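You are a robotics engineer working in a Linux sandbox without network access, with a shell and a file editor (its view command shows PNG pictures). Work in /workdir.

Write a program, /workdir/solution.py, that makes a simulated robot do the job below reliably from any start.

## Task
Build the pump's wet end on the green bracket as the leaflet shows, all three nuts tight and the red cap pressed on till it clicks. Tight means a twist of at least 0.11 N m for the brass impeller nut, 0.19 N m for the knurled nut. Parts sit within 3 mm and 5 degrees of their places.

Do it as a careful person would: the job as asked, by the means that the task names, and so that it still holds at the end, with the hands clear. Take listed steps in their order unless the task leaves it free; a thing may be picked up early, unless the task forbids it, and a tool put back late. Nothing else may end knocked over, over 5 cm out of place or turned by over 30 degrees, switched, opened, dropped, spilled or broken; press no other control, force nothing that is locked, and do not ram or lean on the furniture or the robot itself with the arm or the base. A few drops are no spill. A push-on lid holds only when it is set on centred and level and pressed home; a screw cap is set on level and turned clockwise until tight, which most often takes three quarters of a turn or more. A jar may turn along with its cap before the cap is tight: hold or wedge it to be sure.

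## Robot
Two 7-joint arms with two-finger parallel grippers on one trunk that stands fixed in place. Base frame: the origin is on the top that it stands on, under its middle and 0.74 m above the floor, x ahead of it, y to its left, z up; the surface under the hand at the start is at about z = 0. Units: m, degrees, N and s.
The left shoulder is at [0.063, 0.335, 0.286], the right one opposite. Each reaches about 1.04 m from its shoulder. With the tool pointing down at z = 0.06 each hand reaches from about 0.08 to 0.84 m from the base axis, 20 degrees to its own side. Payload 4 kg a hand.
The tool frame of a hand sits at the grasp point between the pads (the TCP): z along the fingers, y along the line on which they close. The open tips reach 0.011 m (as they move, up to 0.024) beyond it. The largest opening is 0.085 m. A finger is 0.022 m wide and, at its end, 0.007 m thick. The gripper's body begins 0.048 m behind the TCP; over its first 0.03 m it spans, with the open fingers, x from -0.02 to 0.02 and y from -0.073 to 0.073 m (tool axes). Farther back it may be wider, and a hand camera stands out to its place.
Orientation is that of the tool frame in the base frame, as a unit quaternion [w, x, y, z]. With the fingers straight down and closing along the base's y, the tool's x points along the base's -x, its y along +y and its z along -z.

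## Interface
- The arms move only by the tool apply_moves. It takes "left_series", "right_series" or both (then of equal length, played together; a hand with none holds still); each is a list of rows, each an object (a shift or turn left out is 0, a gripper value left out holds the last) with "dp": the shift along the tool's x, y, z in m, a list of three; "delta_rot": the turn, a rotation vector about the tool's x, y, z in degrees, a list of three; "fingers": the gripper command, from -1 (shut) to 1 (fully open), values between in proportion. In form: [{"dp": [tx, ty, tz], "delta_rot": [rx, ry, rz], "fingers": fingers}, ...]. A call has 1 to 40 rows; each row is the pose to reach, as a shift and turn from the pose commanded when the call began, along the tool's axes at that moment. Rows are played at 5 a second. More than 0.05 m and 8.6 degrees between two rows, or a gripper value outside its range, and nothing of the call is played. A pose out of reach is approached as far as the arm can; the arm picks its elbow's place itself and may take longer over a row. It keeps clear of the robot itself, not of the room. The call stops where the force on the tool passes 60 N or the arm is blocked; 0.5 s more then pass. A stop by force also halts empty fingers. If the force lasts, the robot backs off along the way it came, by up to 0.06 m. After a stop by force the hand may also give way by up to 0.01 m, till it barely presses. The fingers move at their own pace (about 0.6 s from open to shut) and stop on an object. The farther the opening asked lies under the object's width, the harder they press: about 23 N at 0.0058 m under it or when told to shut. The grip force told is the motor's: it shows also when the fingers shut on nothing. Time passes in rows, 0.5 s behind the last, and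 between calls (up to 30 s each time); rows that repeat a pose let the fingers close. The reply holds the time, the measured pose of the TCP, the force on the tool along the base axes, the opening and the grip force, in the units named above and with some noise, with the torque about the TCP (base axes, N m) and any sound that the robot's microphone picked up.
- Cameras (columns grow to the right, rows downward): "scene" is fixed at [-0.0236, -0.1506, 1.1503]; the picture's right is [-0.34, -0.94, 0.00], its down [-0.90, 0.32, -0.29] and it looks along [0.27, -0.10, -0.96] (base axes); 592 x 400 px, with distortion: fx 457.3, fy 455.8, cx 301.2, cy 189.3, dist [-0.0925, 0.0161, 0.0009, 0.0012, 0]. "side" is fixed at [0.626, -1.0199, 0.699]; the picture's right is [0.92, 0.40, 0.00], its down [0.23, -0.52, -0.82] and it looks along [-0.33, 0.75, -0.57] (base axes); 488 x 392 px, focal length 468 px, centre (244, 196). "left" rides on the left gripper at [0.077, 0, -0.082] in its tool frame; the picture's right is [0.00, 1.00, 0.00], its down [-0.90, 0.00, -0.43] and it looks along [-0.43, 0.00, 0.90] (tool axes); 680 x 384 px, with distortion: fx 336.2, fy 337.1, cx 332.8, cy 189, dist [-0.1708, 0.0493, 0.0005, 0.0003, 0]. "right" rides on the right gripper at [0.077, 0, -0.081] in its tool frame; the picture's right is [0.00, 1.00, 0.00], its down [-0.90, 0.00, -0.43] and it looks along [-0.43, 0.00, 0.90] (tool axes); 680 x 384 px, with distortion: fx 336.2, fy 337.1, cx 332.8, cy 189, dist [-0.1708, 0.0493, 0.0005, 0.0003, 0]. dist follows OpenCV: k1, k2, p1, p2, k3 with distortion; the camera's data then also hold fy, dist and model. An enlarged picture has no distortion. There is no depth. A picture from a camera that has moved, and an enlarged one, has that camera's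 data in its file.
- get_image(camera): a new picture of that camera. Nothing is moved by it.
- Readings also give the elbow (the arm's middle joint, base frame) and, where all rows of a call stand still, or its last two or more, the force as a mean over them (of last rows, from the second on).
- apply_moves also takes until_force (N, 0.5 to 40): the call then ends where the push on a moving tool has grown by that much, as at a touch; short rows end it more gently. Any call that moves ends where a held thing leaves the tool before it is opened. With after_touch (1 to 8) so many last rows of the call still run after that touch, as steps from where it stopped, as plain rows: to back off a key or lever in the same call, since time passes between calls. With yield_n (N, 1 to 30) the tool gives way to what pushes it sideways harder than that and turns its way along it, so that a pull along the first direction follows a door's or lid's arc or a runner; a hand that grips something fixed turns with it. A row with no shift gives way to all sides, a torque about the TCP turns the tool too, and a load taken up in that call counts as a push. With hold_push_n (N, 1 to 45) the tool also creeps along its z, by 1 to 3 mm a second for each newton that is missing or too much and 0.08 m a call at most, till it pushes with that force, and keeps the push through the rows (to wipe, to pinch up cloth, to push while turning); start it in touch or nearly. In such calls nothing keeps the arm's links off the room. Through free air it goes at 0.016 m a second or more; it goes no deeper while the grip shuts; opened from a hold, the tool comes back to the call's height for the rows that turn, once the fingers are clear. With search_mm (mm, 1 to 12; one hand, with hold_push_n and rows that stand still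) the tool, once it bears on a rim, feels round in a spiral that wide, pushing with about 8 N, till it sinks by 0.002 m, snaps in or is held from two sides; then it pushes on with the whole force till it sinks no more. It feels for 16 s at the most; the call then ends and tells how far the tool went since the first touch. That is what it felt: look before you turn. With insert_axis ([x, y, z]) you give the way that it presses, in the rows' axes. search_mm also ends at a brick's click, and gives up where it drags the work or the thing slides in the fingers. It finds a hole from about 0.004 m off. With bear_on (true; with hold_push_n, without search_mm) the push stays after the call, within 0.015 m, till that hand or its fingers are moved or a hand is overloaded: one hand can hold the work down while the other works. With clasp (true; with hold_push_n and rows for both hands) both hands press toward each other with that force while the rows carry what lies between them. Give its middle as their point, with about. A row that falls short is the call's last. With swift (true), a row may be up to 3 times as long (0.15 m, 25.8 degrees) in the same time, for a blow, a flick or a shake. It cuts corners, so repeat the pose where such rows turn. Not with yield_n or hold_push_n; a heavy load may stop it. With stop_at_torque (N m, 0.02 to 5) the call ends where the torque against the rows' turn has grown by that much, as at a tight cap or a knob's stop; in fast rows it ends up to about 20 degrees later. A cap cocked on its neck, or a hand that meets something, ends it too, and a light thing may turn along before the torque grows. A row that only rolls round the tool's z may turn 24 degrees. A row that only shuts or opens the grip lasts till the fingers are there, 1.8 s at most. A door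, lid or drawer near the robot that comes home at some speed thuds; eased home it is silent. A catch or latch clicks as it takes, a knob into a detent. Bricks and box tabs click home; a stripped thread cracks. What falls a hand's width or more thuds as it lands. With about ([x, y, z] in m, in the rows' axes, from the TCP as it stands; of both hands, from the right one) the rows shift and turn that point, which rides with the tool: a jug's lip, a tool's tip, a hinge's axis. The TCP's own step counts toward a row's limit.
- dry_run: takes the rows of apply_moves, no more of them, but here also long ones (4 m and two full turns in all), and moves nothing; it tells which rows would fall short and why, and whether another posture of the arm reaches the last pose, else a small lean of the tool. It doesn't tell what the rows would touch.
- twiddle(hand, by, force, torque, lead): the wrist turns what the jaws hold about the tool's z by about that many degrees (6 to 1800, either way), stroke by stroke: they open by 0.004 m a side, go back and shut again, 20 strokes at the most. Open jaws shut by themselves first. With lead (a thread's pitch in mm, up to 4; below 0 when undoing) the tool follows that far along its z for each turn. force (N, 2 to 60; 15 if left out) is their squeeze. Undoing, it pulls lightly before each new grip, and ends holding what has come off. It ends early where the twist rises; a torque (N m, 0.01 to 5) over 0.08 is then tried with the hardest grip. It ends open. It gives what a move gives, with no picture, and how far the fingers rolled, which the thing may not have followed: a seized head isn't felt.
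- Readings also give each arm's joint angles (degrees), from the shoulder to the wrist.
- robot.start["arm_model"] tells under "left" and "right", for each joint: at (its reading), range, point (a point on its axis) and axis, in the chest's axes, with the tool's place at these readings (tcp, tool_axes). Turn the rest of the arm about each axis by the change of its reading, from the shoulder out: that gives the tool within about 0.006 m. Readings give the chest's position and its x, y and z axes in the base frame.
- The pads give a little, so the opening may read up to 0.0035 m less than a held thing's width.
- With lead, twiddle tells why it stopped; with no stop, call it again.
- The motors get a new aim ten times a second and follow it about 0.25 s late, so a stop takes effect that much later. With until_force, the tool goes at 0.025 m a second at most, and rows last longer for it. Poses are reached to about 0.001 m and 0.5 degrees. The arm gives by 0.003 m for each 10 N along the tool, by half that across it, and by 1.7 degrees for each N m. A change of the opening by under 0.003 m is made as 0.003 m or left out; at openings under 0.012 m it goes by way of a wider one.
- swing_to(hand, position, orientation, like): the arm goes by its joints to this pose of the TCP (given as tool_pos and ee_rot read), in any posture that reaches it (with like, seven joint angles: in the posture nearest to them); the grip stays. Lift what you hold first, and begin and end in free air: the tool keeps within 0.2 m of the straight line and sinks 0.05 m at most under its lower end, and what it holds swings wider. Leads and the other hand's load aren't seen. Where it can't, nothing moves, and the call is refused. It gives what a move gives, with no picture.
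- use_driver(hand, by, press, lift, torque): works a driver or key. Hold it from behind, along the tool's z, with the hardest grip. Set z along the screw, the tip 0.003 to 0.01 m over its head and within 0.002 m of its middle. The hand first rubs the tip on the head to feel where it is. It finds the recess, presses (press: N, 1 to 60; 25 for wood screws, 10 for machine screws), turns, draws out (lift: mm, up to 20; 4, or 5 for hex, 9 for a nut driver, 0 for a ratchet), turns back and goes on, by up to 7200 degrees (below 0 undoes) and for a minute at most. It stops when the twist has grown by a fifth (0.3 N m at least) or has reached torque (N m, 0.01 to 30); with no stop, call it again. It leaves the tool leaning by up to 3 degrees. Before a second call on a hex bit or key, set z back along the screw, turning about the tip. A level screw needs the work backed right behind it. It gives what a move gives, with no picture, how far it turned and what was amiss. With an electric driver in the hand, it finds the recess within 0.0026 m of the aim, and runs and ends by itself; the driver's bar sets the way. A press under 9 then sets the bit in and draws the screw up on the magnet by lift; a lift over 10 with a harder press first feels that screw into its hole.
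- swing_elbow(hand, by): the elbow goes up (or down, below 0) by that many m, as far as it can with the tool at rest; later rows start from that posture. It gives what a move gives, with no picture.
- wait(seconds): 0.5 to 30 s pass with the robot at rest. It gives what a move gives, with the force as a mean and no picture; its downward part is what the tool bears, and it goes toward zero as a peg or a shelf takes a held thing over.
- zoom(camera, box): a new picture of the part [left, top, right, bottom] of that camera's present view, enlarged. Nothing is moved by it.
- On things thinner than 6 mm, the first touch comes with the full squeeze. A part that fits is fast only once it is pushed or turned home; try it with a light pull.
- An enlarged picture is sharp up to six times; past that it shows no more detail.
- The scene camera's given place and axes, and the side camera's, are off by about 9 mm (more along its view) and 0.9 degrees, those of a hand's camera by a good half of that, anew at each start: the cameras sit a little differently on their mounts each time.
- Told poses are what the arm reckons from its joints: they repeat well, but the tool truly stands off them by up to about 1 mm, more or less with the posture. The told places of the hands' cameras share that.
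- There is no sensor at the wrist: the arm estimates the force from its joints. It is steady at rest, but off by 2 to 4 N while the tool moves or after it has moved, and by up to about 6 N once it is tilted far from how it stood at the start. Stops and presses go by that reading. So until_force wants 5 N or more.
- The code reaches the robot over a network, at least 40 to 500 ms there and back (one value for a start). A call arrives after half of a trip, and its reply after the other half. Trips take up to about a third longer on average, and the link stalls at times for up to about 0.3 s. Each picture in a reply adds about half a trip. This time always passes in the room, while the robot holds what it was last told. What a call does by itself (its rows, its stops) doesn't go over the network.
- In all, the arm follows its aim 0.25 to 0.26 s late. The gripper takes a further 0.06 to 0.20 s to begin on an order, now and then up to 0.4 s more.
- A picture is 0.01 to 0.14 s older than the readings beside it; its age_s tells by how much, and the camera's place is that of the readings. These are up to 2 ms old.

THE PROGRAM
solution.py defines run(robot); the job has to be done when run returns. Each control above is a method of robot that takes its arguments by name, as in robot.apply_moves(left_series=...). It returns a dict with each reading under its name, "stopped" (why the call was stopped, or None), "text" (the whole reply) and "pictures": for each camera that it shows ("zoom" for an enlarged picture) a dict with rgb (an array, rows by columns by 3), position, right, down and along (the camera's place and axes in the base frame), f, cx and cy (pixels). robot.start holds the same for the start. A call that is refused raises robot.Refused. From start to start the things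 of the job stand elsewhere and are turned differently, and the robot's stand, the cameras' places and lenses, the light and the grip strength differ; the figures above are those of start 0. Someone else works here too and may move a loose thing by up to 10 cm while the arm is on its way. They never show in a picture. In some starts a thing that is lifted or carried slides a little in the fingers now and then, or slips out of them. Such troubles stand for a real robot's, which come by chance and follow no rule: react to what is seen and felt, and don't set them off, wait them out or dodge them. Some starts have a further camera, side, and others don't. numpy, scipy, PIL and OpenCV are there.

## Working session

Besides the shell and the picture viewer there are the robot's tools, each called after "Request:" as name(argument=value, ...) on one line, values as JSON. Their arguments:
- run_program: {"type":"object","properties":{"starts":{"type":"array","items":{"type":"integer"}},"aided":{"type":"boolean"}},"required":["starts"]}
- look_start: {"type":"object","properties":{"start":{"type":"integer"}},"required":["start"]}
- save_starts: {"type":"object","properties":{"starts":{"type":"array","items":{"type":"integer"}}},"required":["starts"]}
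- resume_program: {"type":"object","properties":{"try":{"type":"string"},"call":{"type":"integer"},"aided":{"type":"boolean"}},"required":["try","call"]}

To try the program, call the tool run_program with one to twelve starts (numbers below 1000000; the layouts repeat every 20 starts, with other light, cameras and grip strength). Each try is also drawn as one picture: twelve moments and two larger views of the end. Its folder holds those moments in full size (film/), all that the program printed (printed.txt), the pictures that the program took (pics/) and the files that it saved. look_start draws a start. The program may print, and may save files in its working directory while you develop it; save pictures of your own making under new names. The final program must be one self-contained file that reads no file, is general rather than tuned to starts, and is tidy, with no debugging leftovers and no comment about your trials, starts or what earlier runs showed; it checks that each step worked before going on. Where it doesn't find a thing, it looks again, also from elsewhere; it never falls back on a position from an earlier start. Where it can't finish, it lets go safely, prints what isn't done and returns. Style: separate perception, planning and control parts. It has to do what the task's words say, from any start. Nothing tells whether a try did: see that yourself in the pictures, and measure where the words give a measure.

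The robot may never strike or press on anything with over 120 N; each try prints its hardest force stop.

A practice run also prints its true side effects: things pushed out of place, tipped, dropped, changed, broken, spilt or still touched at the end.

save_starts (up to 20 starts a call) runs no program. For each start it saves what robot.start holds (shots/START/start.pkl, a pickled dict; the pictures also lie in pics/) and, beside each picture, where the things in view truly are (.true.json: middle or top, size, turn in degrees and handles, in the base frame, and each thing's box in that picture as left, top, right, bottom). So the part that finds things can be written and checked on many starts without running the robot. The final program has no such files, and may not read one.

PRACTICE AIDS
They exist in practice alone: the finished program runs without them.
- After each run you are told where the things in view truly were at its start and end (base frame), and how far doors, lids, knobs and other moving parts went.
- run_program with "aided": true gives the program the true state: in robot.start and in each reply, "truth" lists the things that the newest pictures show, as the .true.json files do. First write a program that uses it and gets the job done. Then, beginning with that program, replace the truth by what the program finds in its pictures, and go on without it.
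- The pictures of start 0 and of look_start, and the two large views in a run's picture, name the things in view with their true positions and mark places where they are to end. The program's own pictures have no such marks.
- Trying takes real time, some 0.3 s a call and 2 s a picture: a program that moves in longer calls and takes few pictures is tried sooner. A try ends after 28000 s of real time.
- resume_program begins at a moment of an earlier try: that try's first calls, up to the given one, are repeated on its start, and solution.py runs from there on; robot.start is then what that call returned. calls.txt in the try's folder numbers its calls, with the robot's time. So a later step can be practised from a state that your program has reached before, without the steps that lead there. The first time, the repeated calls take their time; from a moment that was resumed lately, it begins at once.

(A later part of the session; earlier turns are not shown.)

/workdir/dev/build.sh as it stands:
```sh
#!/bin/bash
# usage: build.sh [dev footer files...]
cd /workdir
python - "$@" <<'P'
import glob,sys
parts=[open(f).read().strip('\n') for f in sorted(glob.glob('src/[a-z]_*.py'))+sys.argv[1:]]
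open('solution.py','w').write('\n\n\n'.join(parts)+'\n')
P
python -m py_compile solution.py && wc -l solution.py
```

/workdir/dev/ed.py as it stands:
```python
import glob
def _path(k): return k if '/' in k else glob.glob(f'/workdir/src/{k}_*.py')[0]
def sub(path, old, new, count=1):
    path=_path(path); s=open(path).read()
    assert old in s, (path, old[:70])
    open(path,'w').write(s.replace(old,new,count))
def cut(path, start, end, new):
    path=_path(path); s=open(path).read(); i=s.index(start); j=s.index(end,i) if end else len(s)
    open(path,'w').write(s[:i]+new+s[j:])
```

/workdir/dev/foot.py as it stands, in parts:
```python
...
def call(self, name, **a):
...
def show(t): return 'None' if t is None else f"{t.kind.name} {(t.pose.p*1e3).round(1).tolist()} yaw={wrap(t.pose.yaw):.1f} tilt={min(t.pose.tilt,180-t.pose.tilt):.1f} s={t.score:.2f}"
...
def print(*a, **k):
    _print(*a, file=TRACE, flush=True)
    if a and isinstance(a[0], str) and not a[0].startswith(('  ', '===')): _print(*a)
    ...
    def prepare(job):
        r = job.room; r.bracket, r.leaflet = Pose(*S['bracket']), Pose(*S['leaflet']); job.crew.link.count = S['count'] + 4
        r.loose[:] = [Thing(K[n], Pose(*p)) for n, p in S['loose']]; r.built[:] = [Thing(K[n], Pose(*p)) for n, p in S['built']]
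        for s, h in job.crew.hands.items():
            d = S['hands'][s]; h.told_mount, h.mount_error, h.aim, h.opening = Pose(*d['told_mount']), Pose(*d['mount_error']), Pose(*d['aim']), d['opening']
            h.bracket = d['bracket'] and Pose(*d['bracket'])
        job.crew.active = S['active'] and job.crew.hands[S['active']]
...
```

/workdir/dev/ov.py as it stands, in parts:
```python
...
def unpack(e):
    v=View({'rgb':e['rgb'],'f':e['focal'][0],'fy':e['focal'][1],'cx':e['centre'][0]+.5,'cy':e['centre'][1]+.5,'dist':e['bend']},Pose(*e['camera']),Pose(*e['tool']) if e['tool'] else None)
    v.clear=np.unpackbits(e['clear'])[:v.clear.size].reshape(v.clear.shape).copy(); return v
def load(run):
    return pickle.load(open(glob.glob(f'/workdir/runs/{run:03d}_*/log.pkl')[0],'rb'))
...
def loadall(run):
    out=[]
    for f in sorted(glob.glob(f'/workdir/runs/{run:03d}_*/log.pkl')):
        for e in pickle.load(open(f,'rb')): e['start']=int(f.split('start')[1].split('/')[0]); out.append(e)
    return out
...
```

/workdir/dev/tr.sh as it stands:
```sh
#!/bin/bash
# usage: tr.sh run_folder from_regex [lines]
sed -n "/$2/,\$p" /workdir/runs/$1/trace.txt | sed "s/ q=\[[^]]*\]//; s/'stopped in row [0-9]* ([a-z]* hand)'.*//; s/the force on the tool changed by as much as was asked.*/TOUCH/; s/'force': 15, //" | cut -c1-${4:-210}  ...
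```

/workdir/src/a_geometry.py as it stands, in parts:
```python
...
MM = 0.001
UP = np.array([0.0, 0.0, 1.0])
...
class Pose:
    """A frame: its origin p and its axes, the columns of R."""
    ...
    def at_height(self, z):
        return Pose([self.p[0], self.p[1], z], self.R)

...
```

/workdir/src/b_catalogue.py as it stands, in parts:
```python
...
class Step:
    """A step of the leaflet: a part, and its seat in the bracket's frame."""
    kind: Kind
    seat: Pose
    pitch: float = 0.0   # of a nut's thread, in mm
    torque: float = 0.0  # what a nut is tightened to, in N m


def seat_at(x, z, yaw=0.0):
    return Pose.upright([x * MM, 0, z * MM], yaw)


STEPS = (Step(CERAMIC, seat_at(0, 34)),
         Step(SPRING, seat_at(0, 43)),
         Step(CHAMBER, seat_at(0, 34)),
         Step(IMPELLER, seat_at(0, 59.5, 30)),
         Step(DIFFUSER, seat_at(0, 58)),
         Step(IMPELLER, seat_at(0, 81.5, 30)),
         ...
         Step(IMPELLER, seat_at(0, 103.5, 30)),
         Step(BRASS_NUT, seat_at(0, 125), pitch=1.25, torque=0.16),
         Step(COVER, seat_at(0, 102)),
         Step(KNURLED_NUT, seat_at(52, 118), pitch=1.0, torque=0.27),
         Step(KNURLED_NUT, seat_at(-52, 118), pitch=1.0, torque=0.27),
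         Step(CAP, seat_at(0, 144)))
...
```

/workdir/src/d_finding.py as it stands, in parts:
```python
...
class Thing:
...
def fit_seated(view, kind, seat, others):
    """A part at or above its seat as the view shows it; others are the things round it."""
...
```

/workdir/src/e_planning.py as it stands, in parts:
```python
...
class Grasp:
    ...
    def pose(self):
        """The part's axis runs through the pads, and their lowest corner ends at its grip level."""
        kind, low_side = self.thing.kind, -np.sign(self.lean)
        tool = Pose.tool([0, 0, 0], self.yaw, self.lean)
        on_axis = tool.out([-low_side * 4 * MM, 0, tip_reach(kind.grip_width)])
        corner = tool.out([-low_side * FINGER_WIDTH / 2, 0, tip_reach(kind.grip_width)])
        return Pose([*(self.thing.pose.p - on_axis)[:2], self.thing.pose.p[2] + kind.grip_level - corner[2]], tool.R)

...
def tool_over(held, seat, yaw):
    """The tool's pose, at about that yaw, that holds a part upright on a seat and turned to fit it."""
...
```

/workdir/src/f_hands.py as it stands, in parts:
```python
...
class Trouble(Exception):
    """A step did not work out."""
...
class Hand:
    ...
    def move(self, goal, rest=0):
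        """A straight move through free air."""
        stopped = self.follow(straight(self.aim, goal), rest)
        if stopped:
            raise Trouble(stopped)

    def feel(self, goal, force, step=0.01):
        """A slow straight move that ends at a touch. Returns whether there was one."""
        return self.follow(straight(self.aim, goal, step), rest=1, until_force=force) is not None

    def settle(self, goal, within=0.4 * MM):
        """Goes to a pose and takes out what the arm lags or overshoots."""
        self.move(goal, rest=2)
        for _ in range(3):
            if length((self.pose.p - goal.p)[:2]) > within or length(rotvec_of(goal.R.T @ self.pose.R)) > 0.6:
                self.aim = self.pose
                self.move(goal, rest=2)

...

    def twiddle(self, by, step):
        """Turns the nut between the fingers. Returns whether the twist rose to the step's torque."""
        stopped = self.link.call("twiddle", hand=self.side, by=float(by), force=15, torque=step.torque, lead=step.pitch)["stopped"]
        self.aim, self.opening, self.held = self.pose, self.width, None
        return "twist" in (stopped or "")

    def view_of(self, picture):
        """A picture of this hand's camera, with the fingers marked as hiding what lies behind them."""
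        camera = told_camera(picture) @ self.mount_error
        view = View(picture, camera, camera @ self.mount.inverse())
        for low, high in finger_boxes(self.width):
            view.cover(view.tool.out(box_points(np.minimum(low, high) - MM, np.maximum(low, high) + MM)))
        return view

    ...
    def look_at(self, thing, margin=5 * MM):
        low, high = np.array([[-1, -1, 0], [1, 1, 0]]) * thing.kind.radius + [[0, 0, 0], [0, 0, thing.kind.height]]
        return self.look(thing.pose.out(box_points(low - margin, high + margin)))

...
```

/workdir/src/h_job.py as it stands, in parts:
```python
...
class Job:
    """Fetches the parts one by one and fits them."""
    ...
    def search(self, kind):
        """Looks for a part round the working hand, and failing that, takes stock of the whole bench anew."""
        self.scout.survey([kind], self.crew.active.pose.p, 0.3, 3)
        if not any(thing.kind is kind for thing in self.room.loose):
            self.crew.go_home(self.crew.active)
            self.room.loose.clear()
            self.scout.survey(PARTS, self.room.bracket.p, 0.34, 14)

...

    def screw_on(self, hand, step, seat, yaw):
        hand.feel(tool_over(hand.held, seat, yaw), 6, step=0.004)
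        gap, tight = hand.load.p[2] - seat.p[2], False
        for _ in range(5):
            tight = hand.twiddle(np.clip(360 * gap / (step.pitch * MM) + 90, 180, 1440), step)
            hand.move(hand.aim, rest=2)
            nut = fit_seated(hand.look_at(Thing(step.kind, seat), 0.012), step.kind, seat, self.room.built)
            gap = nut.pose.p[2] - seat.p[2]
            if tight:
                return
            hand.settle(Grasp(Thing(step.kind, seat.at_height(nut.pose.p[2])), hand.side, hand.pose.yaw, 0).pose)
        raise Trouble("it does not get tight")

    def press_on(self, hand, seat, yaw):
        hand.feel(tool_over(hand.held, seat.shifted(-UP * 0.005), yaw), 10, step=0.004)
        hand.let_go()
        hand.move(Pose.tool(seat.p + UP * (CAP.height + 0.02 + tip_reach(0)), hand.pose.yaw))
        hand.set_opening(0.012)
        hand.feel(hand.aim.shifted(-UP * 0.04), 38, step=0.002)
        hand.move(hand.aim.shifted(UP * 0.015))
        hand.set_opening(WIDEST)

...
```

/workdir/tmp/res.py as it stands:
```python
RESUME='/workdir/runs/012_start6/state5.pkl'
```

View /workdir/tmp/a.png

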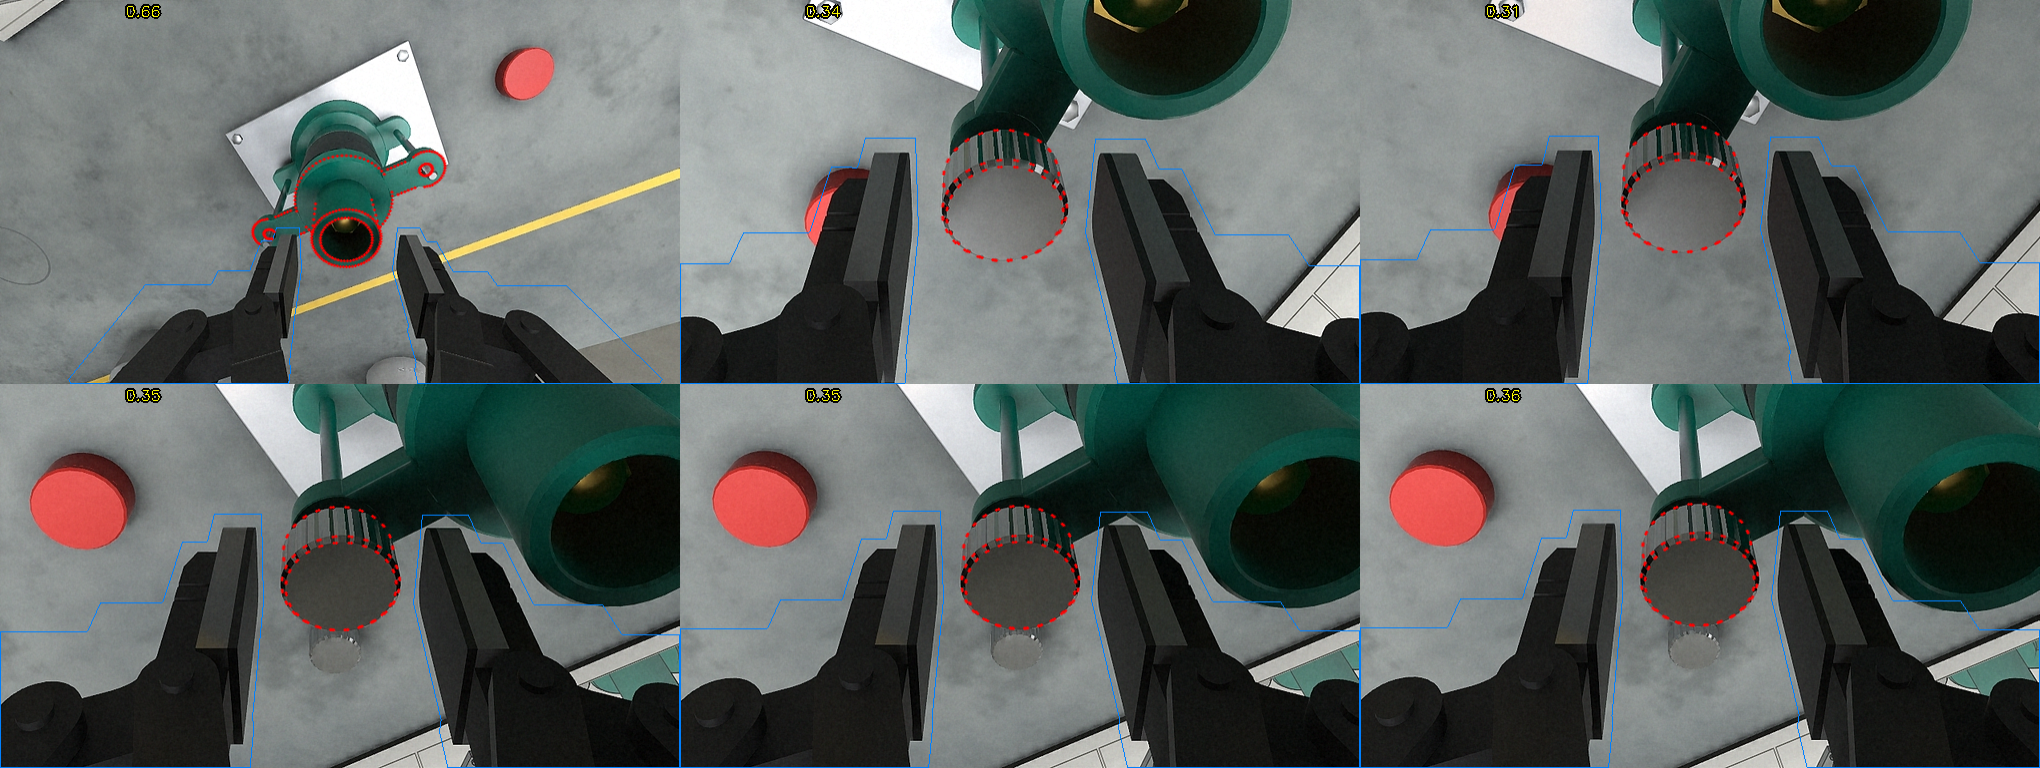

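```bash
cd /workdir && grep -n ' 829\.\| 83[0-9]\.' runs/013_start6/calls.txt | head -4; cat > dev/probe.py <<'E'
def _run(robot):
    job = Job(robot); job.prepare(); hand = job.crew.hands['right']; hand.aim = hand.pose; hand.opening = hand.width
    step = STEPS[10]; seat = hand.bracket @ step.seat
    for tq in (0.22, 0.22, 0.27, 0.27, 0.33, 0.4):
        r = hand.link.call('twiddle', hand='right', by=200., force=15, torque=tq, lead=1.0)
        print('tq', tq, r['stopped'], r.get('fingers rolled'), r.get('strokes'), r['right_ft_torque'], r['right_grip_force'])
        hand.aim, hand.opening = hand.pose, hand.width
        hand.move(hand.aim, rest=2)
        nut = fit_seated(hand.look_at(Thing(step.kind, seat), 0.012), step.kind, seat, job.room.built)
        print('nut', show(nut))
        hand.settle(Pose(seat.p * [1, 1, 0] + UP * 0.149, hand.aim.R))
    print(r['text'][-700:])
E
echo "RESUME='/workdir/runs/013_start6/state10.pkl'" > tmp/res.py; dev/build.sh dev/dbg.py tmp/res.py dev/foot.py dev/probe.py
```

```text
350:350 829.7 s twiddle
351:351 830.8 s apply_moves
352:352 830.9 s zoom
353:353 832.1 s apply_moves
1783 solution.py
```

Request:
resume_program(try="013_start6", call=351)

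```text
start 6: the program ran to its end; ended at 703 s after 46 calls; force stops 0; side effects: none; picture: runs/014_start6/film.png
truly, at the start (base frame, m): ceramic seal ring middle [0.27, 0.202, 0.005], turned 166.0 degrees; spring seal middle [0.166, 0.151, 0.008], turned -1.0 degrees; steel seal chamber middle [0.212, 0.093, 0.014], turned -43.0 degrees; impeller middle [0.23, -0.026, 0.011], turned -64.0 degrees; impeller middle [0.052, -0.09, 0.011], turned 121.0 degrees; impeller middle [0.304, 0.007, 0.011], turned 142.0 degrees; diffuser ring middle [0.204, -0.186, 0.013], turned 86.0 degrees; diffuser ring middle [0.469, -0.054, 0.013], turned 78.0 degrees; inlet cover middle [0.692, -0.293, 0.027], turned -19.0 degrees; brass impeller nut middle [0.566, -0.308, 0.008], turned 133.0 degrees; knurled nut middle [0.536, -0.127, 0.009], turned 20.0 degrees; knurled nut middle [0.541, -0.42, 0.009], turned 62.0 degrees; red dust cap middle [0.483, -0.253, 0.008], turned 164.0 degrees; leaflet middle [0.579, 0.084, 0.133], turned -45.0 degrees
truly, at the end (base frame, m): steel seal chamber middle [0.368, -0.127, 0.048], turned 176.0 degrees; impeller middle [0.368, -0.127, 0.092], turned -168.0 degrees; impeller middle [0.368, -0.127, 0.114], turned 131.0 degrees; impeller middle [0.368, -0.127, 0.07], turned -48.0 degrees; diffuser ring middle [0.367, -0.127, 0.093], turned 111.0 degrees; diffuser ring middle [0.368, -0.127, 0.071], turned -6.0 degrees; inlet cover middle [0.682, -0.295, 0.027], turned -14.0 degrees; brass impeller nut middle [0.368, -0.127, 0.133], turned 78.0 degrees; knurled nut middle [0.536, -0.127, 0.009], turned 20.0 degrees; knurled nut middle [0.541, -0.42, 0.009], turned 62.0 degrees; red dust cap middle [0.483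, -0.253, 0.008], turned 164.0 degrees; leaflet middle [0.579, 0.084, 0.133], turned -45.0 degrees
tq 0.22 the jaws are shut, and hold nothing 0.0 0 [0.15, -0.2, -0.04] 17.6
nut knurled nut [404.4, -163.9, 113.3] yaw=-32.4 tilt=0.1 s=0.08
tq 0.22 the jaws are shut, and hold nothing 0.0 0 [-0.02, -0.28, -0.11] 17.6
nut knurled nut [404.4, -164.0, 119.2] yaw=-36.2 tilt=0.1 s=0.06
tq 0.27 the jaws are shut, and hold nothing 0.0 0 [-0.35, -0.19, -0.14] 17.6
nut knurled nut [404.4, -164.0, 119.2] yaw=-40.0 tilt=0.0 s=0.05
tq 0.27 the jaws are shut, and hold nothing 0.0 0 [-0.48, -0.24, -0.14] 17.8
nut knurled nut [404.4, -164.0, 119.1] yaw=-36.2 tilt=0.1 s=0.05
tq 0.33 the jaws are shut, and hold nothing 0.0 0 [-0.29, -0.23, -0.11] 18.1
nut knurled nut [404.4, -164.1, 117.7] yaw=-35.0 tilt=0.0 s=0.04
tq 0.4 the jaws are shut, and hold nothing 0.0 0 [-0.26, -0.32, -0.12] 17.7
nut knurled nut [404.3, -164.0, 120.5] yaw=-32.4 tilt=0.1 s=0.02
.32]
left_ft_torque: [0.13, 0.0, 0.03]
left_grip_width: 0.0317
left_grip_force: 0.1
left_joint angles: [31.9, -0.1, 12.2, 71.0, 0.0, 108.9, 0.4]
left_elbow: [0.064, 0.3339, 0.707]
right_tool_pos: [0.4033, -0.1642, 0.1534]
right_ee_rot: [0.012, 0.95, -0.313, 0.0]
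right_force: [-0.6, 0.5, -0.1]
right_mean force: [-1.45, 0.29, 4.25]
right_ft_torque: [-0.26, -0.32, -0.12]
right_grip_width: 0.0
right_grip_force: 17.7
right_joint angles: [49.7, 23.4, 31.3, 111.9, -14.2, 49.6, -47.6]
right_elbow: [0.1751, -0.2041, 0.6711]
chest position: [-0.0, -0.0001, 0.2857]
chest axes: [[1.0, 0.0, 0.0], [0.0, 1.0, 0.0], [0.0, 0.0, 1.0]]
fingers rolled: 0.0
strokes: 0
stopped: the jaws are shut, and hold nothing
real 20 cpu 1
```

```bash
cd /workdir && python - <<'E'
exec(open('/workdir/dev/ed.py').read())
sub('b',"""    pitch: float = 0.0   # of a nut's thread, in mm
    torque: float = 0.0  # what a nut is tightened to, in N m""","""    pitch: float = 0.0   # of a nut's thread, in mm
    torque: float = 0.0  # the twist from which a nut counts as tight, in N m""")
sub('b',"torque=0.16","torque=0.11")
sub('b',"torque=0.27","torque=0.19",2)
sub('b',"seat_at(52, 118)","seat_at(52, 117.3)"); sub('b',"seat_at(-52, 118)","seat_at(-52, 117.3)")
cut('f',"    def twiddle(self","    def view_of",'''    def twiddle(self, by, pitch, torque):
        """Turns the nut between the fingers, and ends with them open. Returns whether the twist rose to the torque."""
        stopped = self.link.call("twiddle", hand=self.side, by=float(by), force=15, torque=torque, lead=pitch)["stopped"]
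        self.aim, self.opening, self.held = self.pose, self.width, None
        return "twist" in (stopped or "")

''')
cut('h',"    def screw_on(self","    def press_on",'''    def screw_on(self, hand, step, seat, yaw):
        hand.feel(tool_over(hand.held, seat, yaw), 6, step=0.004)
        gap = hand.load.p[2] - seat.p[2]
        for _ in range(8):
            tight = hand.twiddle(np.clip(360 * gap / (step.pitch * MM) + 270, 360, 1440), step.pitch, 1.25 * step.torque)
            hand.move(hand.aim, rest=2)
            nut = fit_seated(hand.look_at(Thing(step.kind, seat), 0.012), step.kind, seat, self.room.built)
            gap = nut.pose.p[2] - seat.p[2]
            hand.settle(Grasp(Thing(step.kind, seat.at_height(nut.pose.p[2])), hand.side, hand.pose.yaw, 0).pose, 0.7 * MM)
            if tight:
                hand.twiddle(90, step.pitch, 1.7 * step.torque)
                return
        raise Trouble("it does not get tight")

''')
E
dev/build.sh dev/dbg.py dev/foot.py
```

```text
1767 solution.py
```

Request:
run_program(starts=[9,12])

```text
start 9: the program ran to its end; ended at 59 s after 21 calls; force stops 0; side effects: none; picture: runs/015_start9/film.png
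truly, at the start (base frame, m): ceramic seal ring middle [0.538, 0.107, 0.005], turned -108.0 degrees; spring seal middle [0.297, 0.204, 0.008], turned 75.0 degrees; steel seal chamber middle [0.349, 0.302, 0.014], turned -64.0 degrees; impeller middle [0.368, 0.445, 0.011], turned 121.0 degrees; impeller middle [0.541, 0.223, 0.011], turned -32.0 degrees; impeller middle [0.554, 0.415, 0.011], turned -91.0 degrees; diffuser ring middle [0.262, -0.138, 0.013], turned 41.0 degrees; diffuser ring middle [0.057, 0.175, 0.013], turned 179.0 degrees; inlet cover middle [0.117, -0.056, 0.027], turned 44.0 degrees; brass impeller nut middle [0.48, 0.07, 0.008], turned -124.0 degrees; knurled nut middle [0.173, -0.092, 0.009], turned -121.0 degrees; knurled nut middle [0.21, 0.1, 0.009], turned -70.0 degrees; red dust cap middle [0.34, -0.077, 0.008], turned -16.0 degrees; leaflet middle [0.581, -0.098, 0.133], turned -136.0 degrees
truly, at the end (base frame, m): ceramic seal ring middle [0.538, 0.107, 0.005], turned -108.0 degrees; spring seal middle [0.297, 0.204, 0.008], turned 75.0 degrees; steel seal chamber middle [0.349, 0.302, 0.014], turned -64.0 degrees; impeller middle [0.368, 0.445, 0.011], turned 121.0 degrees; impeller middle [0.541, 0.223, 0.011], turned -32.0 degrees; impeller middle [0.554, 0.415, 0.011], turned -91.0 degrees; diffuser ring middle [0.262, -0.138, 0.013], turned 41.0 degrees; diffuser ring middle [0.057, 0.175, 0.013], turned 179.0 degrees; inlet cover middle [0.117, -0.056, 0.027], turned 44.0 degrees; brass impeller nut middle [0.48, 0.07, 0.008], turned -124.0 degrees; knurled nut middle [0.173, -0.092, 0.009], turned -121.0 degrees; knurled nut middle [0.21, 0.1, 0.009], turned -70.0 degrees; red dust cap middle [0.34, -0.077, 0.008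], turned -16.0 degrees; leaflet middle [0.581, -0.098, 0.133], turned -136.0 degrees
Stopping: the arm fell short.
Not done: ceramic seal ring, spring seal, seal chamber, impeller, diffuser ring, impeller, diffuser ring, impeller, brass nut, inlet cover, knurled nut, knurled nut, red cap.
real 20 cpu 4

start 12: the program ran to its end; ended at 1270 s after 466 calls; force stops 1, the hardest at 67 N; side effects: none; picture: runs/015_start12/film.png
truly, at the start (base frame, m): ceramic seal ring middle [0.274, 0.298, 0.005], turned 20.0 degrees; spring seal middle [0.27, -0.077, 0.008], turned -90.0 degrees; steel seal chamber middle [0.427, 0.197, 0.014], turned 118.0 degrees; impeller middle [0.19, 0.36, 0.011], turned 104.0 degrees; impeller middle [0.202, 0.223, 0.011], turned 12.0 degrees; impeller middle [0.101, 0.151, 0.011], turned 59.0 degrees; diffuser ring middle [0.202, -0.26, 0.013], turned -174.0 degrees; diffuser ring middle [0.141, -0.136, 0.013], turned -90.0 degrees; inlet cover middle [0.393, -0.189, 0.027], turned -87.0 degrees; brass impeller nut middle [0.319, -0.154, 0.008], turned 7.0 degrees; knurled nut middle [0.297, -0.306, 0.009], turned 18.0 degrees; knurled nut middle [0.229, -0.184, 0.009], turned 93.0 degrees; red dust cap middle [0.122, 0.059, 0.008], turned -152.0 degrees; leaflet middle [0.588, 0.031, 0.133], turned -90.0 degrees
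truly, at the end (base frame, m): ceramic seal ring middle [0.271, 0.05, 0.038], turned -4.0 degrees; spring seal middle [0.27, 0.05, 0.051], turned 81.0 degrees; steel seal chamber middle [0.27, 0.05, 0.048], turned 20.0 degrees; impeller middle [0.27, 0.05, 0.114], turned -150.0 degrees; impeller middle [0.27, 0.05, 0.07], turned 91.0 degrees; impeller middle [0.27, 0.05, 0.092], turned 149.0 degrees; diffuser ring middle [0.27, 0.051, 0.093], turned 77.0 degrees; diffuser ring middle [0.269, 0.051, 0.071], turned -110.0 degrees; inlet cover middle [0.27, 0.047, 0.133], turned -90.0 degrees; brass impeller nut middle [0.27, 0.05, 0.134], turned 126.0 degrees; knurled nut middle [0.375, 0.073, 0.011], turned 126.0 degrees; knurled nut middle [0.27, -0.002, 0.124], turned -107.0 degrees; red dust cap middle [0.122, 0.059, 0.008], turned -152.0 degrees; leaflet middle [0.588, 0.031, 0.133], turned -90.0 degrees
Trying the impeller again: it does not go down.
Trying the impeller again: there is no clear way.
Trying the knurled nut again: it is no longer where it was.
Trying the knurled nut again: stopped in row 2 (left hand): the force on the tool passed its limit at 67 N (the readings are from after the stop); the commanded pose is now the measured one.
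Trying the knurled nut again: none is to be seen within reach.
Trying the knurled nut again: none is to be seen within reach.
Trying the knurled nut again: none is to be seen within reach.
Trying the knurled nut again: none is to be seen within reach.
Trying the knurled nut again: none is to be seen within reach.
Trying the knurled nut again: none is to be seen within reach.
Trying the knurled nut again: none is to be seen within reach.
Stopping: the knurled nut could not be fitted.
Not done: knurled nut, red cap.
real 711 cpu 46
```

```bash
cd /workdir && tail -12 runs/015_start9/trace.txt | cut -c1-420; dev/tr.sh 015_start12 '=== step 3' 400 | grep -B12 -A6 'does not go down' | grep -v recog
```

```text
  cal bracket [368.7, 133.1, 3.2] yaw=-135.1 tilt=0.2 s=0.67
  #15 t=48.2 apply l n=23  p=[415.5, 163.4, 246.3] yaw=-147.6 F=[0.6, -1.1, 0.4] w=85.2 q=[31, 19, 17, 96, -13, 72, -42] 
  cal bracket [364.3, 122.5, 3.3] yaw=-135.0 tilt=0.0 s=0.78
  #17 t=52.1 apply l n=14  p=[448.4, 65.8, 224.8] yaw=145.6 F=[0.7, -0.9, 0.5] w=85.2 q=[36, 45, 3, 60, -1, 101, 1] 
  cal bracket [363.7, 128.6, 3.9] yaw=-135.0 tilt=0.1 s=0.62
  mount [-1.7  -7.11 -1.21] [-0.07  0.07 -0.02] bracket [368.83 126.88   0.04] -134.96 miss 0.23
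  #19 t=55.7 apply l n=16  p=[499.5, -74.6, 377.7] yaw=-152.9 F=[0.0, -0.7, -0.3] w=85.2 q=[59, 39, 21, 41, 3, 96, -69] {'left hand out of reach, approached as far as the arm can': 'row 12 (row 12: the arm would meet the other arm; short by 0.016 m and 5.0 degrees)'}
Stopping: the arm fell short.
  #20 t=56.6 apply l n=1  p=[499.4, -74.2, 396.9] yaw=-153.0 F=[-0.4, -1.1, -1.0] w=85.2 q=[58, 40, 21, 36, 3, 100, -68] 
  #21 t=58.5 apply l n=6  p=[378.1, 122.0, 420.5] yaw=-143.8 F=[1.0, -1.9, 1.3] w=85.2 q=[50, 9, 21, 76, -3, 95, -65] 
Not done: ceramic seal ring, spring seal, seal chamber, impeller, diffuser ring, impeller, diffuser ring, impeller, brass nut, inlet cover, knurled nut, knurled nut, red cap.
real 20 cpu 4
  #193 t=310.2 apply r n=26  p=[269.9, 50.6, 183.9] yaw=-74.2 F=[-2.1, -0.3, 0.7] w=19.6 
  held impeller [0.3, -0.3, 36.5] yaw=166.2 tilt=1.1 s=0.67 was [-0.2, 0.0, 36.0] 165.9
  refit [0.19, -0.0, 0.23] 0.02 0.82
  #196 t=311.7 apply r n=3  p=[270.4, 49.9, 176.4] yaw=-73.7 F=[-0.7, 0.3, 1.8] w=19.6 
  #197 t=313.5 apply r n=8 {'until_force': 10} p=[270.2, 50.6, 157.7] yaw=-73.7 F=[-0.8, -0.3, 2.2] w=17.6 {'stopped': 'stopped in row 4 (right hand): TOUCH
  #198 t=330.6 apply r n=3 {'hold_push_n': 9, 'search_mm': 2} p=[270.3, 50.3, 157.5] yaw=-74.5 F=[-5.9, -0.2, 8.2] w=17.6 {'the right tool went since the first touch': [0.0001, -0.0003, -0.0001]}
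  #199 t=331.7 apply r n=6 {'until_force': 10} p=[271.6, 50.8, 158.1] yaw=-73.9 F=[-1.4, 1.3, 1.9] w=18.0 {'stopped': 'stopped in row 2 (right hand): TOUCH
  #200 t=347.4 apply r n=3 {'hold_push_n': 9, 'search_mm': 2} p=[268.1, 50.0, 156.9] yaw=-73.3 F=[-1.4, 1.3, 1.0] w=17.6 {'stopped': 'stopped in row 3 (right hand): it sank and bears again, or is held from two 
  #201 t=348.5 apply r n=6 {'until_force': 10} p=[268.0, 50.0, 156.9] yaw=-73.3 F=[-0.8, 0.8, 1.1] w=17.6 {'stopped': 'stopped in row 2 (right hand): TOUCH
  #202 t=365.7 apply r n=3 {'hold_push_n': 9, 'search_mm': 2} p=[268.1, 49.9, 156.8] yaw=-74.5 F=[-2.9, 0.5, 7.0] w=17.6 {'the right tool went since the first touch': [0.0001, -0.0002, 0.0]}
  #203 t=366.7 apply r n=6 {'until_force': 10} p=[268.1, 49.8, 156.9] yaw=-73.8 F=[-0.8, 2.8, 2.6] w=17.6 {'stopped': 'stopped in row 2 (right hand): TOUCH
  #204 t=383.9 apply r n=3 {'hold_push_n': 9, 'search_mm': 2} p=[268.3, 49.7, 156.8] yaw=-74.5 F=[-6.7, 3.6, 6.3] w=17.6 {'the right tool went since the first touch': [0.0001, -0.0003, 0.0]}
Trying the impeller again: it does not go down.
  #205 t=384.9 apply r n=2  p=[269.9, 48.0, 195.9] yaw=-73.4 F=[-0.6, -0.1, 0.3] w=17.6 
  #206 t=387.3 apply r n=9  p=[271.9, 227.8, 51.0] yaw=-72.3 F=[-1.1, 0.6, 1.3] w=17.6 
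  #207 t=388.9 apply r n=6 {'until_force': 6} p=[272.1, 227.9, 36.5] yaw=-72.3 F=[-0.6, 0.9, 2.2] w=17.6 {'stopped': 'stopped in row 5 (right hand): TOUCH
  #208 t=390.1 apply r n=2  p=[272.1, 227.9, 36.4] yaw=-72.3 F=[-0.7, 1.4, 1.3] w=30.8 
  #209 t=391.1 apply r n=2  p=[271.1, 226.8, 91.6] yaw=-72.3 F=[-1.0, -0.1, -1.3] w=30.8 
  #211 t=393.6 apply r n=7  p=[272.0, 226.5, 90.0] yaw=-89.8 F=[-0.6, 0.7, 0.4] w=30.8 
```

```bash
cd /workdir && dev/tr.sh 015_start12 '=== step 8' 400 200 | grep -v "apply . n=[1-4]  p\|scan 1" | head -90
```

```text
=== step 8 brass nut call 295 real 239
  #297 t=523.2 apply r n=27  p=[319.4, -153.2, 80.5] yaw=157.5 F=[-1.2, 0.2, 0.9] w=28.4 
  recognise [('brass', 0.74)] [320.0, -153.0] -> brass nut [319.1, -153.7, 0.2] yaw=36.9 tilt=0.0 s=0.70
  recognise [('brass', 0.7)] [319.0, -154.0] -> brass nut [318.9, -153.9, 0.0] yaw=36.9 tilt=0.0 s=0.51
  #302 t=526.6 apply r n=4 {'until_force': 8} p=[318.8, -153.9, 25.3] yaw=157.0 F=[-1.3, 1.2, 0.8] w=28.4 
  recognise [('brass', 0.51)] [319.0, -154.0] -> brass nut [318.9, -153.6, -0.0] yaw=37.1 tilt=0.0 s=0.51
  #307 t=535.8 apply r n=25  p=[269.4, 50.0, 173.3] yaw=-100.0 F=[-1.1, -0.2, 0.2] w=16.0 
  held brass nut [0.6, -0.1, 25.6] yaw=119.9 tilt=0.2 s=0.51 was [0.0, 0.0, 25.5] 120.0
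  refit [0.05, -0.5, 0.23] -0.05 0.81
  #314 t=542.0 apply r n=5 {'until_force': 6} p=[269.7, 49.4, 158.3] yaw=-99.5 F=[-0.3, 0.1, 0.2] w=16.0 {'stopped': 'stopped in row 4 (right hand): TOUCH
  #315 t=604.0 twidd r n=0 {'by': 1440.0, 'torque': 0.14, 'lead': 1.25} p=[270.1, 49.9, 155.8] yaw=40.2 F=[-1.7, 1.1, 1.3] w=25.2 {'fingers rolled': 940.0, 'strokes': 6}
  seated brass nut [269.7, 49.8, 129.5] yaw=-79.6 tilt=0.3 s=0.61 off [-0.1, 0.4, 4.5]
  #319 t=677.1 twidd r n=0 {'by': 1440.0, 'torque': 0.14, 'lead': 1.25} p=[270.0, 50.1, 152.5] yaw=40.2 F=[-0.3, 1.3, 0.9] w=25.2 {'fingers rolled': 900.0, 'strokes': 6}
  seated brass nut [269.8, 49.9, 126.6] yaw=-79.8 tilt=0.3 s=0.60 off [0.0, 0.4, 1.6]
  #323 t=716.5 twidd r n=0 {'by': 742.99, 'torque': 0.14, 'lead': 1.25} p=[269.9, 50.2, 151.1] yaw=162.2 F=[-2.2, 0.4, 0.5] w=25.2 {'stopped': 'the twist at the wrist rose to the torque asked for', 'f
  seated brass nut [269.7, 50.0, 125.3] yaw=-76.6 tilt=0.5 s=0.62 off [-0.1, 0.5, 0.3]
  #328 t=731.7 twidd r n=0 {'by': 90.0, 'torque': 0.19, 'lead': 1.25} p=[270.0, 49.9, 152.3] yaw=156.5 F=[-1.4, 0.4, 0.6] w=25.2 {'stopped': 'the twist at the wrist rose to the torque asked for', 'fin
  #329 t=733.3 apply r n=5  p=[270.1, 49.6, 181.8] yaw=156.5 F=[0.3, 0.3, -0.7] w=25.2 
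  seated brass nut [269.7, 50.1, 125.1] yaw=-84.2 tilt=0.3 s=0.54 off [-0.0, 0.1, 0.3]
=== step 9 inlet cover call 330 real 337
  #332 t=741.7 apply r n=36  p=[392.7, -189.4, 107.5] yaw=-90.2 F=[-0.9, 1.7, 0.2] w=46.0 
  recognise [('inlet', 0.85)] [393.0, -189.0] -> inlet cover [392.9, -189.7, -0.5] yaw=93.3 tilt=0.0 s=0.76
  recognise [('knurl', 0.4)] [228.0, -184.0] -> knurled nut [228.0, -184.1, -0.1] yaw=2.4 tilt=0.0 s=0.62
  recognise [('knurl', 0.34)] [396.0, -248.0] -> None
  recognise [('inlet', 0.76)] [393.0, -190.0] -> inlet cover [392.8, -189.6, -0.4] yaw=93.3 tilt=0.0 s=0.78
  #339 t=746.1 apply r n=4 {'until_force': 8} p=[392.1, -189.6, 52.2] yaw=-90.2 F=[-1.9, 1.0, 1.3] w=46.0 
  recognise [('inlet', 0.78)] [393.0, -190.0] -> inlet cover [392.8, -189.8, -0.5] yaw=93.3 tilt=0.0 s=0.81
  #344 t=753.4 apply r n=16  p=[270.1, 50.1, 205.7] yaw=-93.4 F=[-2.0, 2.0, -2.2] w=34.0 
  held inlet cover [-0.2, 0.0, 52.7] yaw=176.4 tilt=0.2 s=0.75 was [-0.1, 0.0, 53.0] 176.5
  refit [-0.09, -0.17, 0.23] -0.03 0.8
  #348 t=757.5 apply r n=6 {'until_force': 10} p=[269.5, 50.2, 154.4] yaw=-93.4 F=[-1.6, 2.3, 0.1] w=34.0 {'stopped': 'stopped in row 6 (right hand): TOUCH
  #350 t=760.2 apply r n=5  p=[269.5, 50.2, 184.4] yaw=-93.4 F=[-2.5, 2.5, -1.5] w=46.4 
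  seated inlet cover [269.3, 50.0, 101.1] yaw=-89.6 tilt=0.2 s=0.66 off [-0.4, -0.0, -0.7]
=== step 10 knurled nut call 351 real 351
  #353 t=765.0 apply r n=16  p=[392.3, -138.0, 86.6] yaw=-119.9 F=[-1.8, 1.3, 0.7] w=36.4 
  recognise [('knurl', 0.31)] [392.0, -138.0] -> None
Trying the knurled nut again: it is no longer where it was.
  #356 t=769.0 apply r n=8  p=[243.3, 2.6, 420.1] yaw=-89.0 F=[-1.0, 0.6, 0.6] w=36.4 
  #357 t=775.7 swing r n=0  p=[7.9, -625.8, 500.3] yaw=79.8 F=[-0.5, 2.2, -0.8] w=36.4 
  #358 t=782.6 swing l n=0  p=[287.9, 25.1, 419.5] yaw=126.7 F=[-0.1, 0.1, 2.3] w=72.0 
  #360 t=786.2 apply l n=15  p=[229.4, -184.3, 87.1] yaw=105.2 F=[-1.2, -1.7, 2.4] w=36.8 
  recognise [('knurl', 0.62)] [228.0, -184.0] -> knurled nut [228.7, -182.8, -0.2] yaw=2.3 tilt=0.0 s=0.69
  recognise [('knurl', 0.69)] [229.0, -183.0] -> knurled nut [228.7, -182.9, -0.1] yaw=2.1 tilt=0.0 s=0.64
  #366 t=790.8 apply l n=3 {'until_force': 8} p=[227.8, -182.1, 31.4] yaw=105.2 F=[-0.2, -1.3, 1.9] w=36.8 
  recognise [('knurl', 0.64)] [229.0, -183.0] -> knurled nut [228.8, -182.8, -0.1] yaw=5.0 tilt=0.0 s=0.50
  #371 t=797.0 apply l n=12  p=[269.6, -0.0, 199.5] yaw=100.2 F=[1.1, -1.8, 0.5] w=24.0 
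  held knurled nut [1.5, 0.5, 32.3] yaw=99.7 tilt=0.4 s=0.35 was [0.9, 0.0, 31.8] 100.2
  refit [0.33, -0.0, 0.12] 0.02 0.76
  #377 t=802.6 apply l n=6 {'until_force': 6} p=[270.2, -0.3, 155.8] yaw=99.7 F=[-0.2, -1.7, 1.1] w=24.0 {'stopped': 'stopped in row 5 (left hand): TOUCH
  #378 t=865.2 twidd l n=0 {'by': 1440.0, 'torque': 0.24, 'lead': 1.0} p=[270.3, -2.7, 153.6] yaw=-100.7 F=[1.2, -1.7, 3.0] w=36.0 {'fingers rolled': 920.0, 'strokes': 6}
  seated knurled nut [270.1, -1.9, 120.3] yaw=-81.1 tilt=1.1 s=0.44 off [-0.2, -0.2, 3.0]
  #382 t=939.4 twidd l n=0 {'by': 1362.83, 'torque': 0.24, 'lead': 1.0} p=[270.6, -2.0, 150.6] yaw=-100.9 F=[-0.6, -3.3, 2.5] w=36.0 {'fingers rolled': 900.0, 'strokes': 6}
  seated knurled nut [270.2, -1.9, 118.0] yaw=-81.2 tilt=1.2 s=0.40 off [-0.2, -0.3, 0.7]
  #386 t=986.8 twidd l n=0 {'by': 533.24, 'torque': 0.24, 'lead': 1.0} p=[270.5, -1.5, 147.8] yaw=-94.5 F=[-0.2, -2.3, 3.2] w=36.0 {'fingers rolled': 533.0, 'strokes': 4}
  seated knurled nut [270.2, -1.9, 116.6] yaw=-89.2 tilt=1.2 s=0.41 off [-0.2, -0.2, -0.7]
  #390 t=1021.0 twidd l n=0 {'by': 360.0, 'torque': 0.24, 'lead': 1.0} p=[270.5, -1.2, 146.9] yaw=-94.4 F=[-0.7, -2.2, 1.6] w=36.0 {'fingers rolled': 360.0, 'strokes': 3}
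  seated knurled nut [270.1, -1.9, 115.6] yaw=-88.1 tilt=0.9 s=0.40 off [-0.3, -0.2, -1.7]
  #394 t=1077.6 twidd l n=0 {'by': 360.0, 'torque': 0.24, 'lead': 1.0} p=[270.8, -1.7, 147.3] yaw=-93.1 F=[-1.1, -3.0, 1.8] w=56.0 {'fingers rolled': 360.0, 'strokes': 5}
  seated knurled nut [270.2, -1.9, 114.6] yaw=-82.5 tilt=1.1 s=0.34 off [-0.1, -0.2, -2.7]
  #398 t=1135.0 twidd l n=0 {'by': 360.0, 'torque': 0.24, 'lead': 1.0} p=[270.4, -2.0, 147.5] yaw=52.6 F=[0.0, -1.4, 4.3] w=85.2 {'stopped': 'the twist at the wrist rose to the torque asked for', 'fin
  seated knurled nut [270.4, -1.4, 114.7] yaw=-84.0 tilt=1.0 s=0.33 off [0.1, 0.3, -2.6]
  #402 t=1149.6 twidd l n=0 {'by': 90.0, 'torque': 0.32, 'lead': 1.0} p=[270.2, -2.3, 146.3] yaw=49.9 F=[-0.4, -4.5, 1.8] w=36.4 {'stopped': 'the twist at the wrist rose to the torque asked for', 'fin
  #403 t=1151.1 apply l n=5  p=[270.2, -2.2, 176.6] yaw=49.9 F=[0.5, -2.0, 1.2] w=36.4 
  seated knurled nut [270.1, -1.4, 115.3] yaw=-80.3 tilt=0.3 s=0.50 off [0.1, 0.3, -1.9]
=== step 11 knurled nut call 404 real 622
  #405 t=1156.0 apply l n=20  p=[220.3, 53.5, 300.0] yaw=155.0 F=[-1.2, -2.3, 0.9] w=85.2 
  recognise [('knurl', 0.57), ('diffu', 0.47)] [298.0, -306.0] -> knurled nut [297.5, -306.5, -0.4] yaw=2.5 tilt=0.0 s=0.67
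  scan 4 3.9 s; missing {}
  #412 t=1163.2 apply l n=15  p=[296.8, -306.7, 87.0] yaw=105.0 F=[0.4, -2.5, 1.7] w=36.4 
  recognise [('knurl', 0.67)] [297.0, -306.0] -> knurled nut [297.7, -305.0, -0.4] yaw=2.4 tilt=0.0 s=0.75
  recognise [('knurl', 0.75)] [298.0, -305.0] -> knurled nut [297.8, -304.8, -0.3] yaw=2.3 tilt=0.0 s=0.75
  #417 t=1166.7 apply l n=3 {'until_force': 8} p=[297.3, -304.8, 31.7] yaw=105.0 F=[0.2, -2.4, 2.6] w=36.4 
  recognise [('knurl', 0.75)] [298.0, -305.0] -> knurled nut [297.6, -305.0, -0.4] yaw=2.1 tilt=0.0 s=0.80
  #422 t=1174.5 apply l n=19  p=[270.2, 102.7, 199.8] yaw=100.1 F=[-0.3, -3.4, 2.4] w=24.0 
  held knurled nut [0.7, 0.4, 32.2] yaw=102.8 tilt=0.3 s=0.71 was [0.1, 0.0, 32.2] 102.8
  refit [0.03, 0.08, 0.12] 0.04 0.78
  #427 t=1178.3 apply l n=6 {'until_force': 6} p=[270.6, 103.2, 163.7] yaw=100.1 F=[-0.7, -2.7, 1.0] w=24.0 {'stopped': 'stopped in row 3 (left hand): TOUCH
  #428 t=1227.6 twidd l n=0 {'by': 1440.0, 'torque': 0.24, 'lead': 1.0} p=[270.2, 103.7, 167.3] yaw=69.8 F=[-1.2, 0.6, 2.0] w=0.0 {'stopped': 'the grip shut on nothing', 'heard': 'thud', 'fingers roll
  seated knurled nut [269.9, 102.3, 111.9] yaw=-88.8 tilt=0.3 s=0.16 off [-0.1, -0.1, -5.4]
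  #432 t=1232.2 twidd l n=0 {'by': 360.0, 'torque': 0.24, 'lead': 1.0} p=[269.4, 103.8, 155.9] yaw=69.8 F=[0.4, -3.4, 1.9] w=0.0 {'stopped': 'the jaws are shut, and hold nothing', 'fingers rolled': 0.
  seated knurled nut [270.0, 102.4, 117.5] yaw=-79.9 tilt=0.0 s=0.04 off [0.0, 0.0, 0.2]
Trying the knurled nut again: stopped in row 2 (left hand): the force on the tool passed its limit at 67 N (the readings are from after the stop); the commanded pose is now the measured one.
  #440 t=1240.7 apply l n=6  p=[288.9, 27.0, 419.6] yaw=64.2 F=[-0.3, -3.1, 1.0] w=85.2 {'stops so far': '1, the hardest at 67 N'}
  #441 t=1244.3 swing l n=0  p=[288.5, 25.5, 419.8] yaw=63.8 F=[0.4, -1.8, 0.1] w=85.2 {'stops so far': '1, the hardest at 67 N'}
  #442 t=1248.8 apply l n=20  p=[286.6, 103.9, 300.1] yaw=170.1 F=[-0.2, -2.9, 1.6] w=85.2 {'stops so far': '1, the hardest at 67 N'}
  recognise [('knurl', 0.45), ('knurl', 0.37)] [376.0, 74.0] -> None
  scan 4 2.9 s; missing {'knurled nut': 1}
  #448 t=1254.8 apply l n=14  p=[142.9, 20.2, 299.1] yaw=105.2 F=[-0.6, -2.1, 0.1] w=85.2 {'stops so far': '1, the hardest at 67 N'}
  recognise [('knurl', 0.36), ('knurl', 0.35)] [374.0, 69.0] -> None
  recognise [('knurl', 0.35), ('knurl', 0.32)] [36.0, 31.0] -> knurled nut [35.0, 30.9, -0.0] yaw=7.5 tilt=0.0 s=0.29
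```

```bash
cd /workdir && python - <<'E'
import re,glob
for f in ['runs/010_start3/printed.txt']+sorted(glob.glob('runs/01[2-9]*/trace.txt')):
    L=open(f).read().split('\n')
    for i,l in enumerate(L):
        m=re.match(r'  held impeller .* yaw=(\S+) tilt=(\S+) s=(\S+) was .*\] (\S+)',l)
        if m:
            ws=[re.search(r' w=(\S+)',x)[1] for x in L[i-3:i+9] if ' w=' in x]
            stop=[re.search(r'p=\[.*?, .*?, (.*?)\]',x)[1] for x in L[i:i+9] if 'until_force' in x]
            print(f[5:16],'yaw mod 60',round(float(m[1])%60,1),'was',round(float(m[4])%60,1),'tilt',m[2],ws,stop)
E
python - <<'E'
import cv2,glob,json,numpy as np
f=sorted(glob.glob('/workdir/runs/015_start12/pics/*'))
print(len(f))
exec(open('/workdir/dev/ov.py').read())
E=[e for e in loadall(15) if e['tag']=='leaf']
v=unpack(E[-1]); cv2.imwrite('/workdir/tmp/a.png',cv2.resize(v.rgb[:,:,::-1],None,fx=2.5,fy=2.5,interpolation=cv2.INTER_CUBIC))
E
```

```text
010_start3/ yaw mod 60 58.4 was 55.8 tilt 0.6 ['17.6', '17.6', '17.6', '17.6', '17.6', '17.6', '17.6', '17.6', '31.0', '31.0'] ['94.5']
012_start6/ yaw mod 60 23.0 was 23.2 tilt 0.6 ['20.0', '20.0', '20.0', '20.0', '20.0', '31.2', '31.2', '71.5'] ['94.5']
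013_start6/ yaw mod 60 34.0 was 34.1 tilt 0.2 ['20.3', '20.3', '20.3', '20.3', '20.3', '20.3', '20.3', '20.3', '31.7', '31.2'] ['117.0']
013_start6/ yaw mod 60 29.0 was 28.4 tilt 2.0 ['20.3', '20.3', '20.3', '20.3', '20.3', '20.3', '20.3', '20.3', '31.7', '31.7'] ['138.5']
015_start12 yaw mod 60 17.7 was 17.7 tilt 1.8 ['20.0', '20.0', '20.0', '20.0', '20.0', '20.0', '20.0', '19.6', '30.8', '30.8'] ['94.6']
015_start12 yaw mod 60 46.2 was 45.9 tilt 1.1 ['19.6', '19.6', '19.6', '19.6', '17.6', '17.6', '18.0', '17.6', '17.6', '17.6'] ['157.7', '158.1', '156.9']
015_start12 yaw mod 60 41.3 was 40.3 tilt 1.1 ['20.0', '20.0', '20.0', '20.0', '20.0', '20.0', '20.0', '20.0', '30.8', '30.8'] ['116.8']
015_start12 yaw mod 60 31.1 was 31.1 tilt 0.8 ['20.4', '20.4', '20.4', '20.4', '20.4', '31.2', '31.2', '28.4'] ['138.4']
346
```

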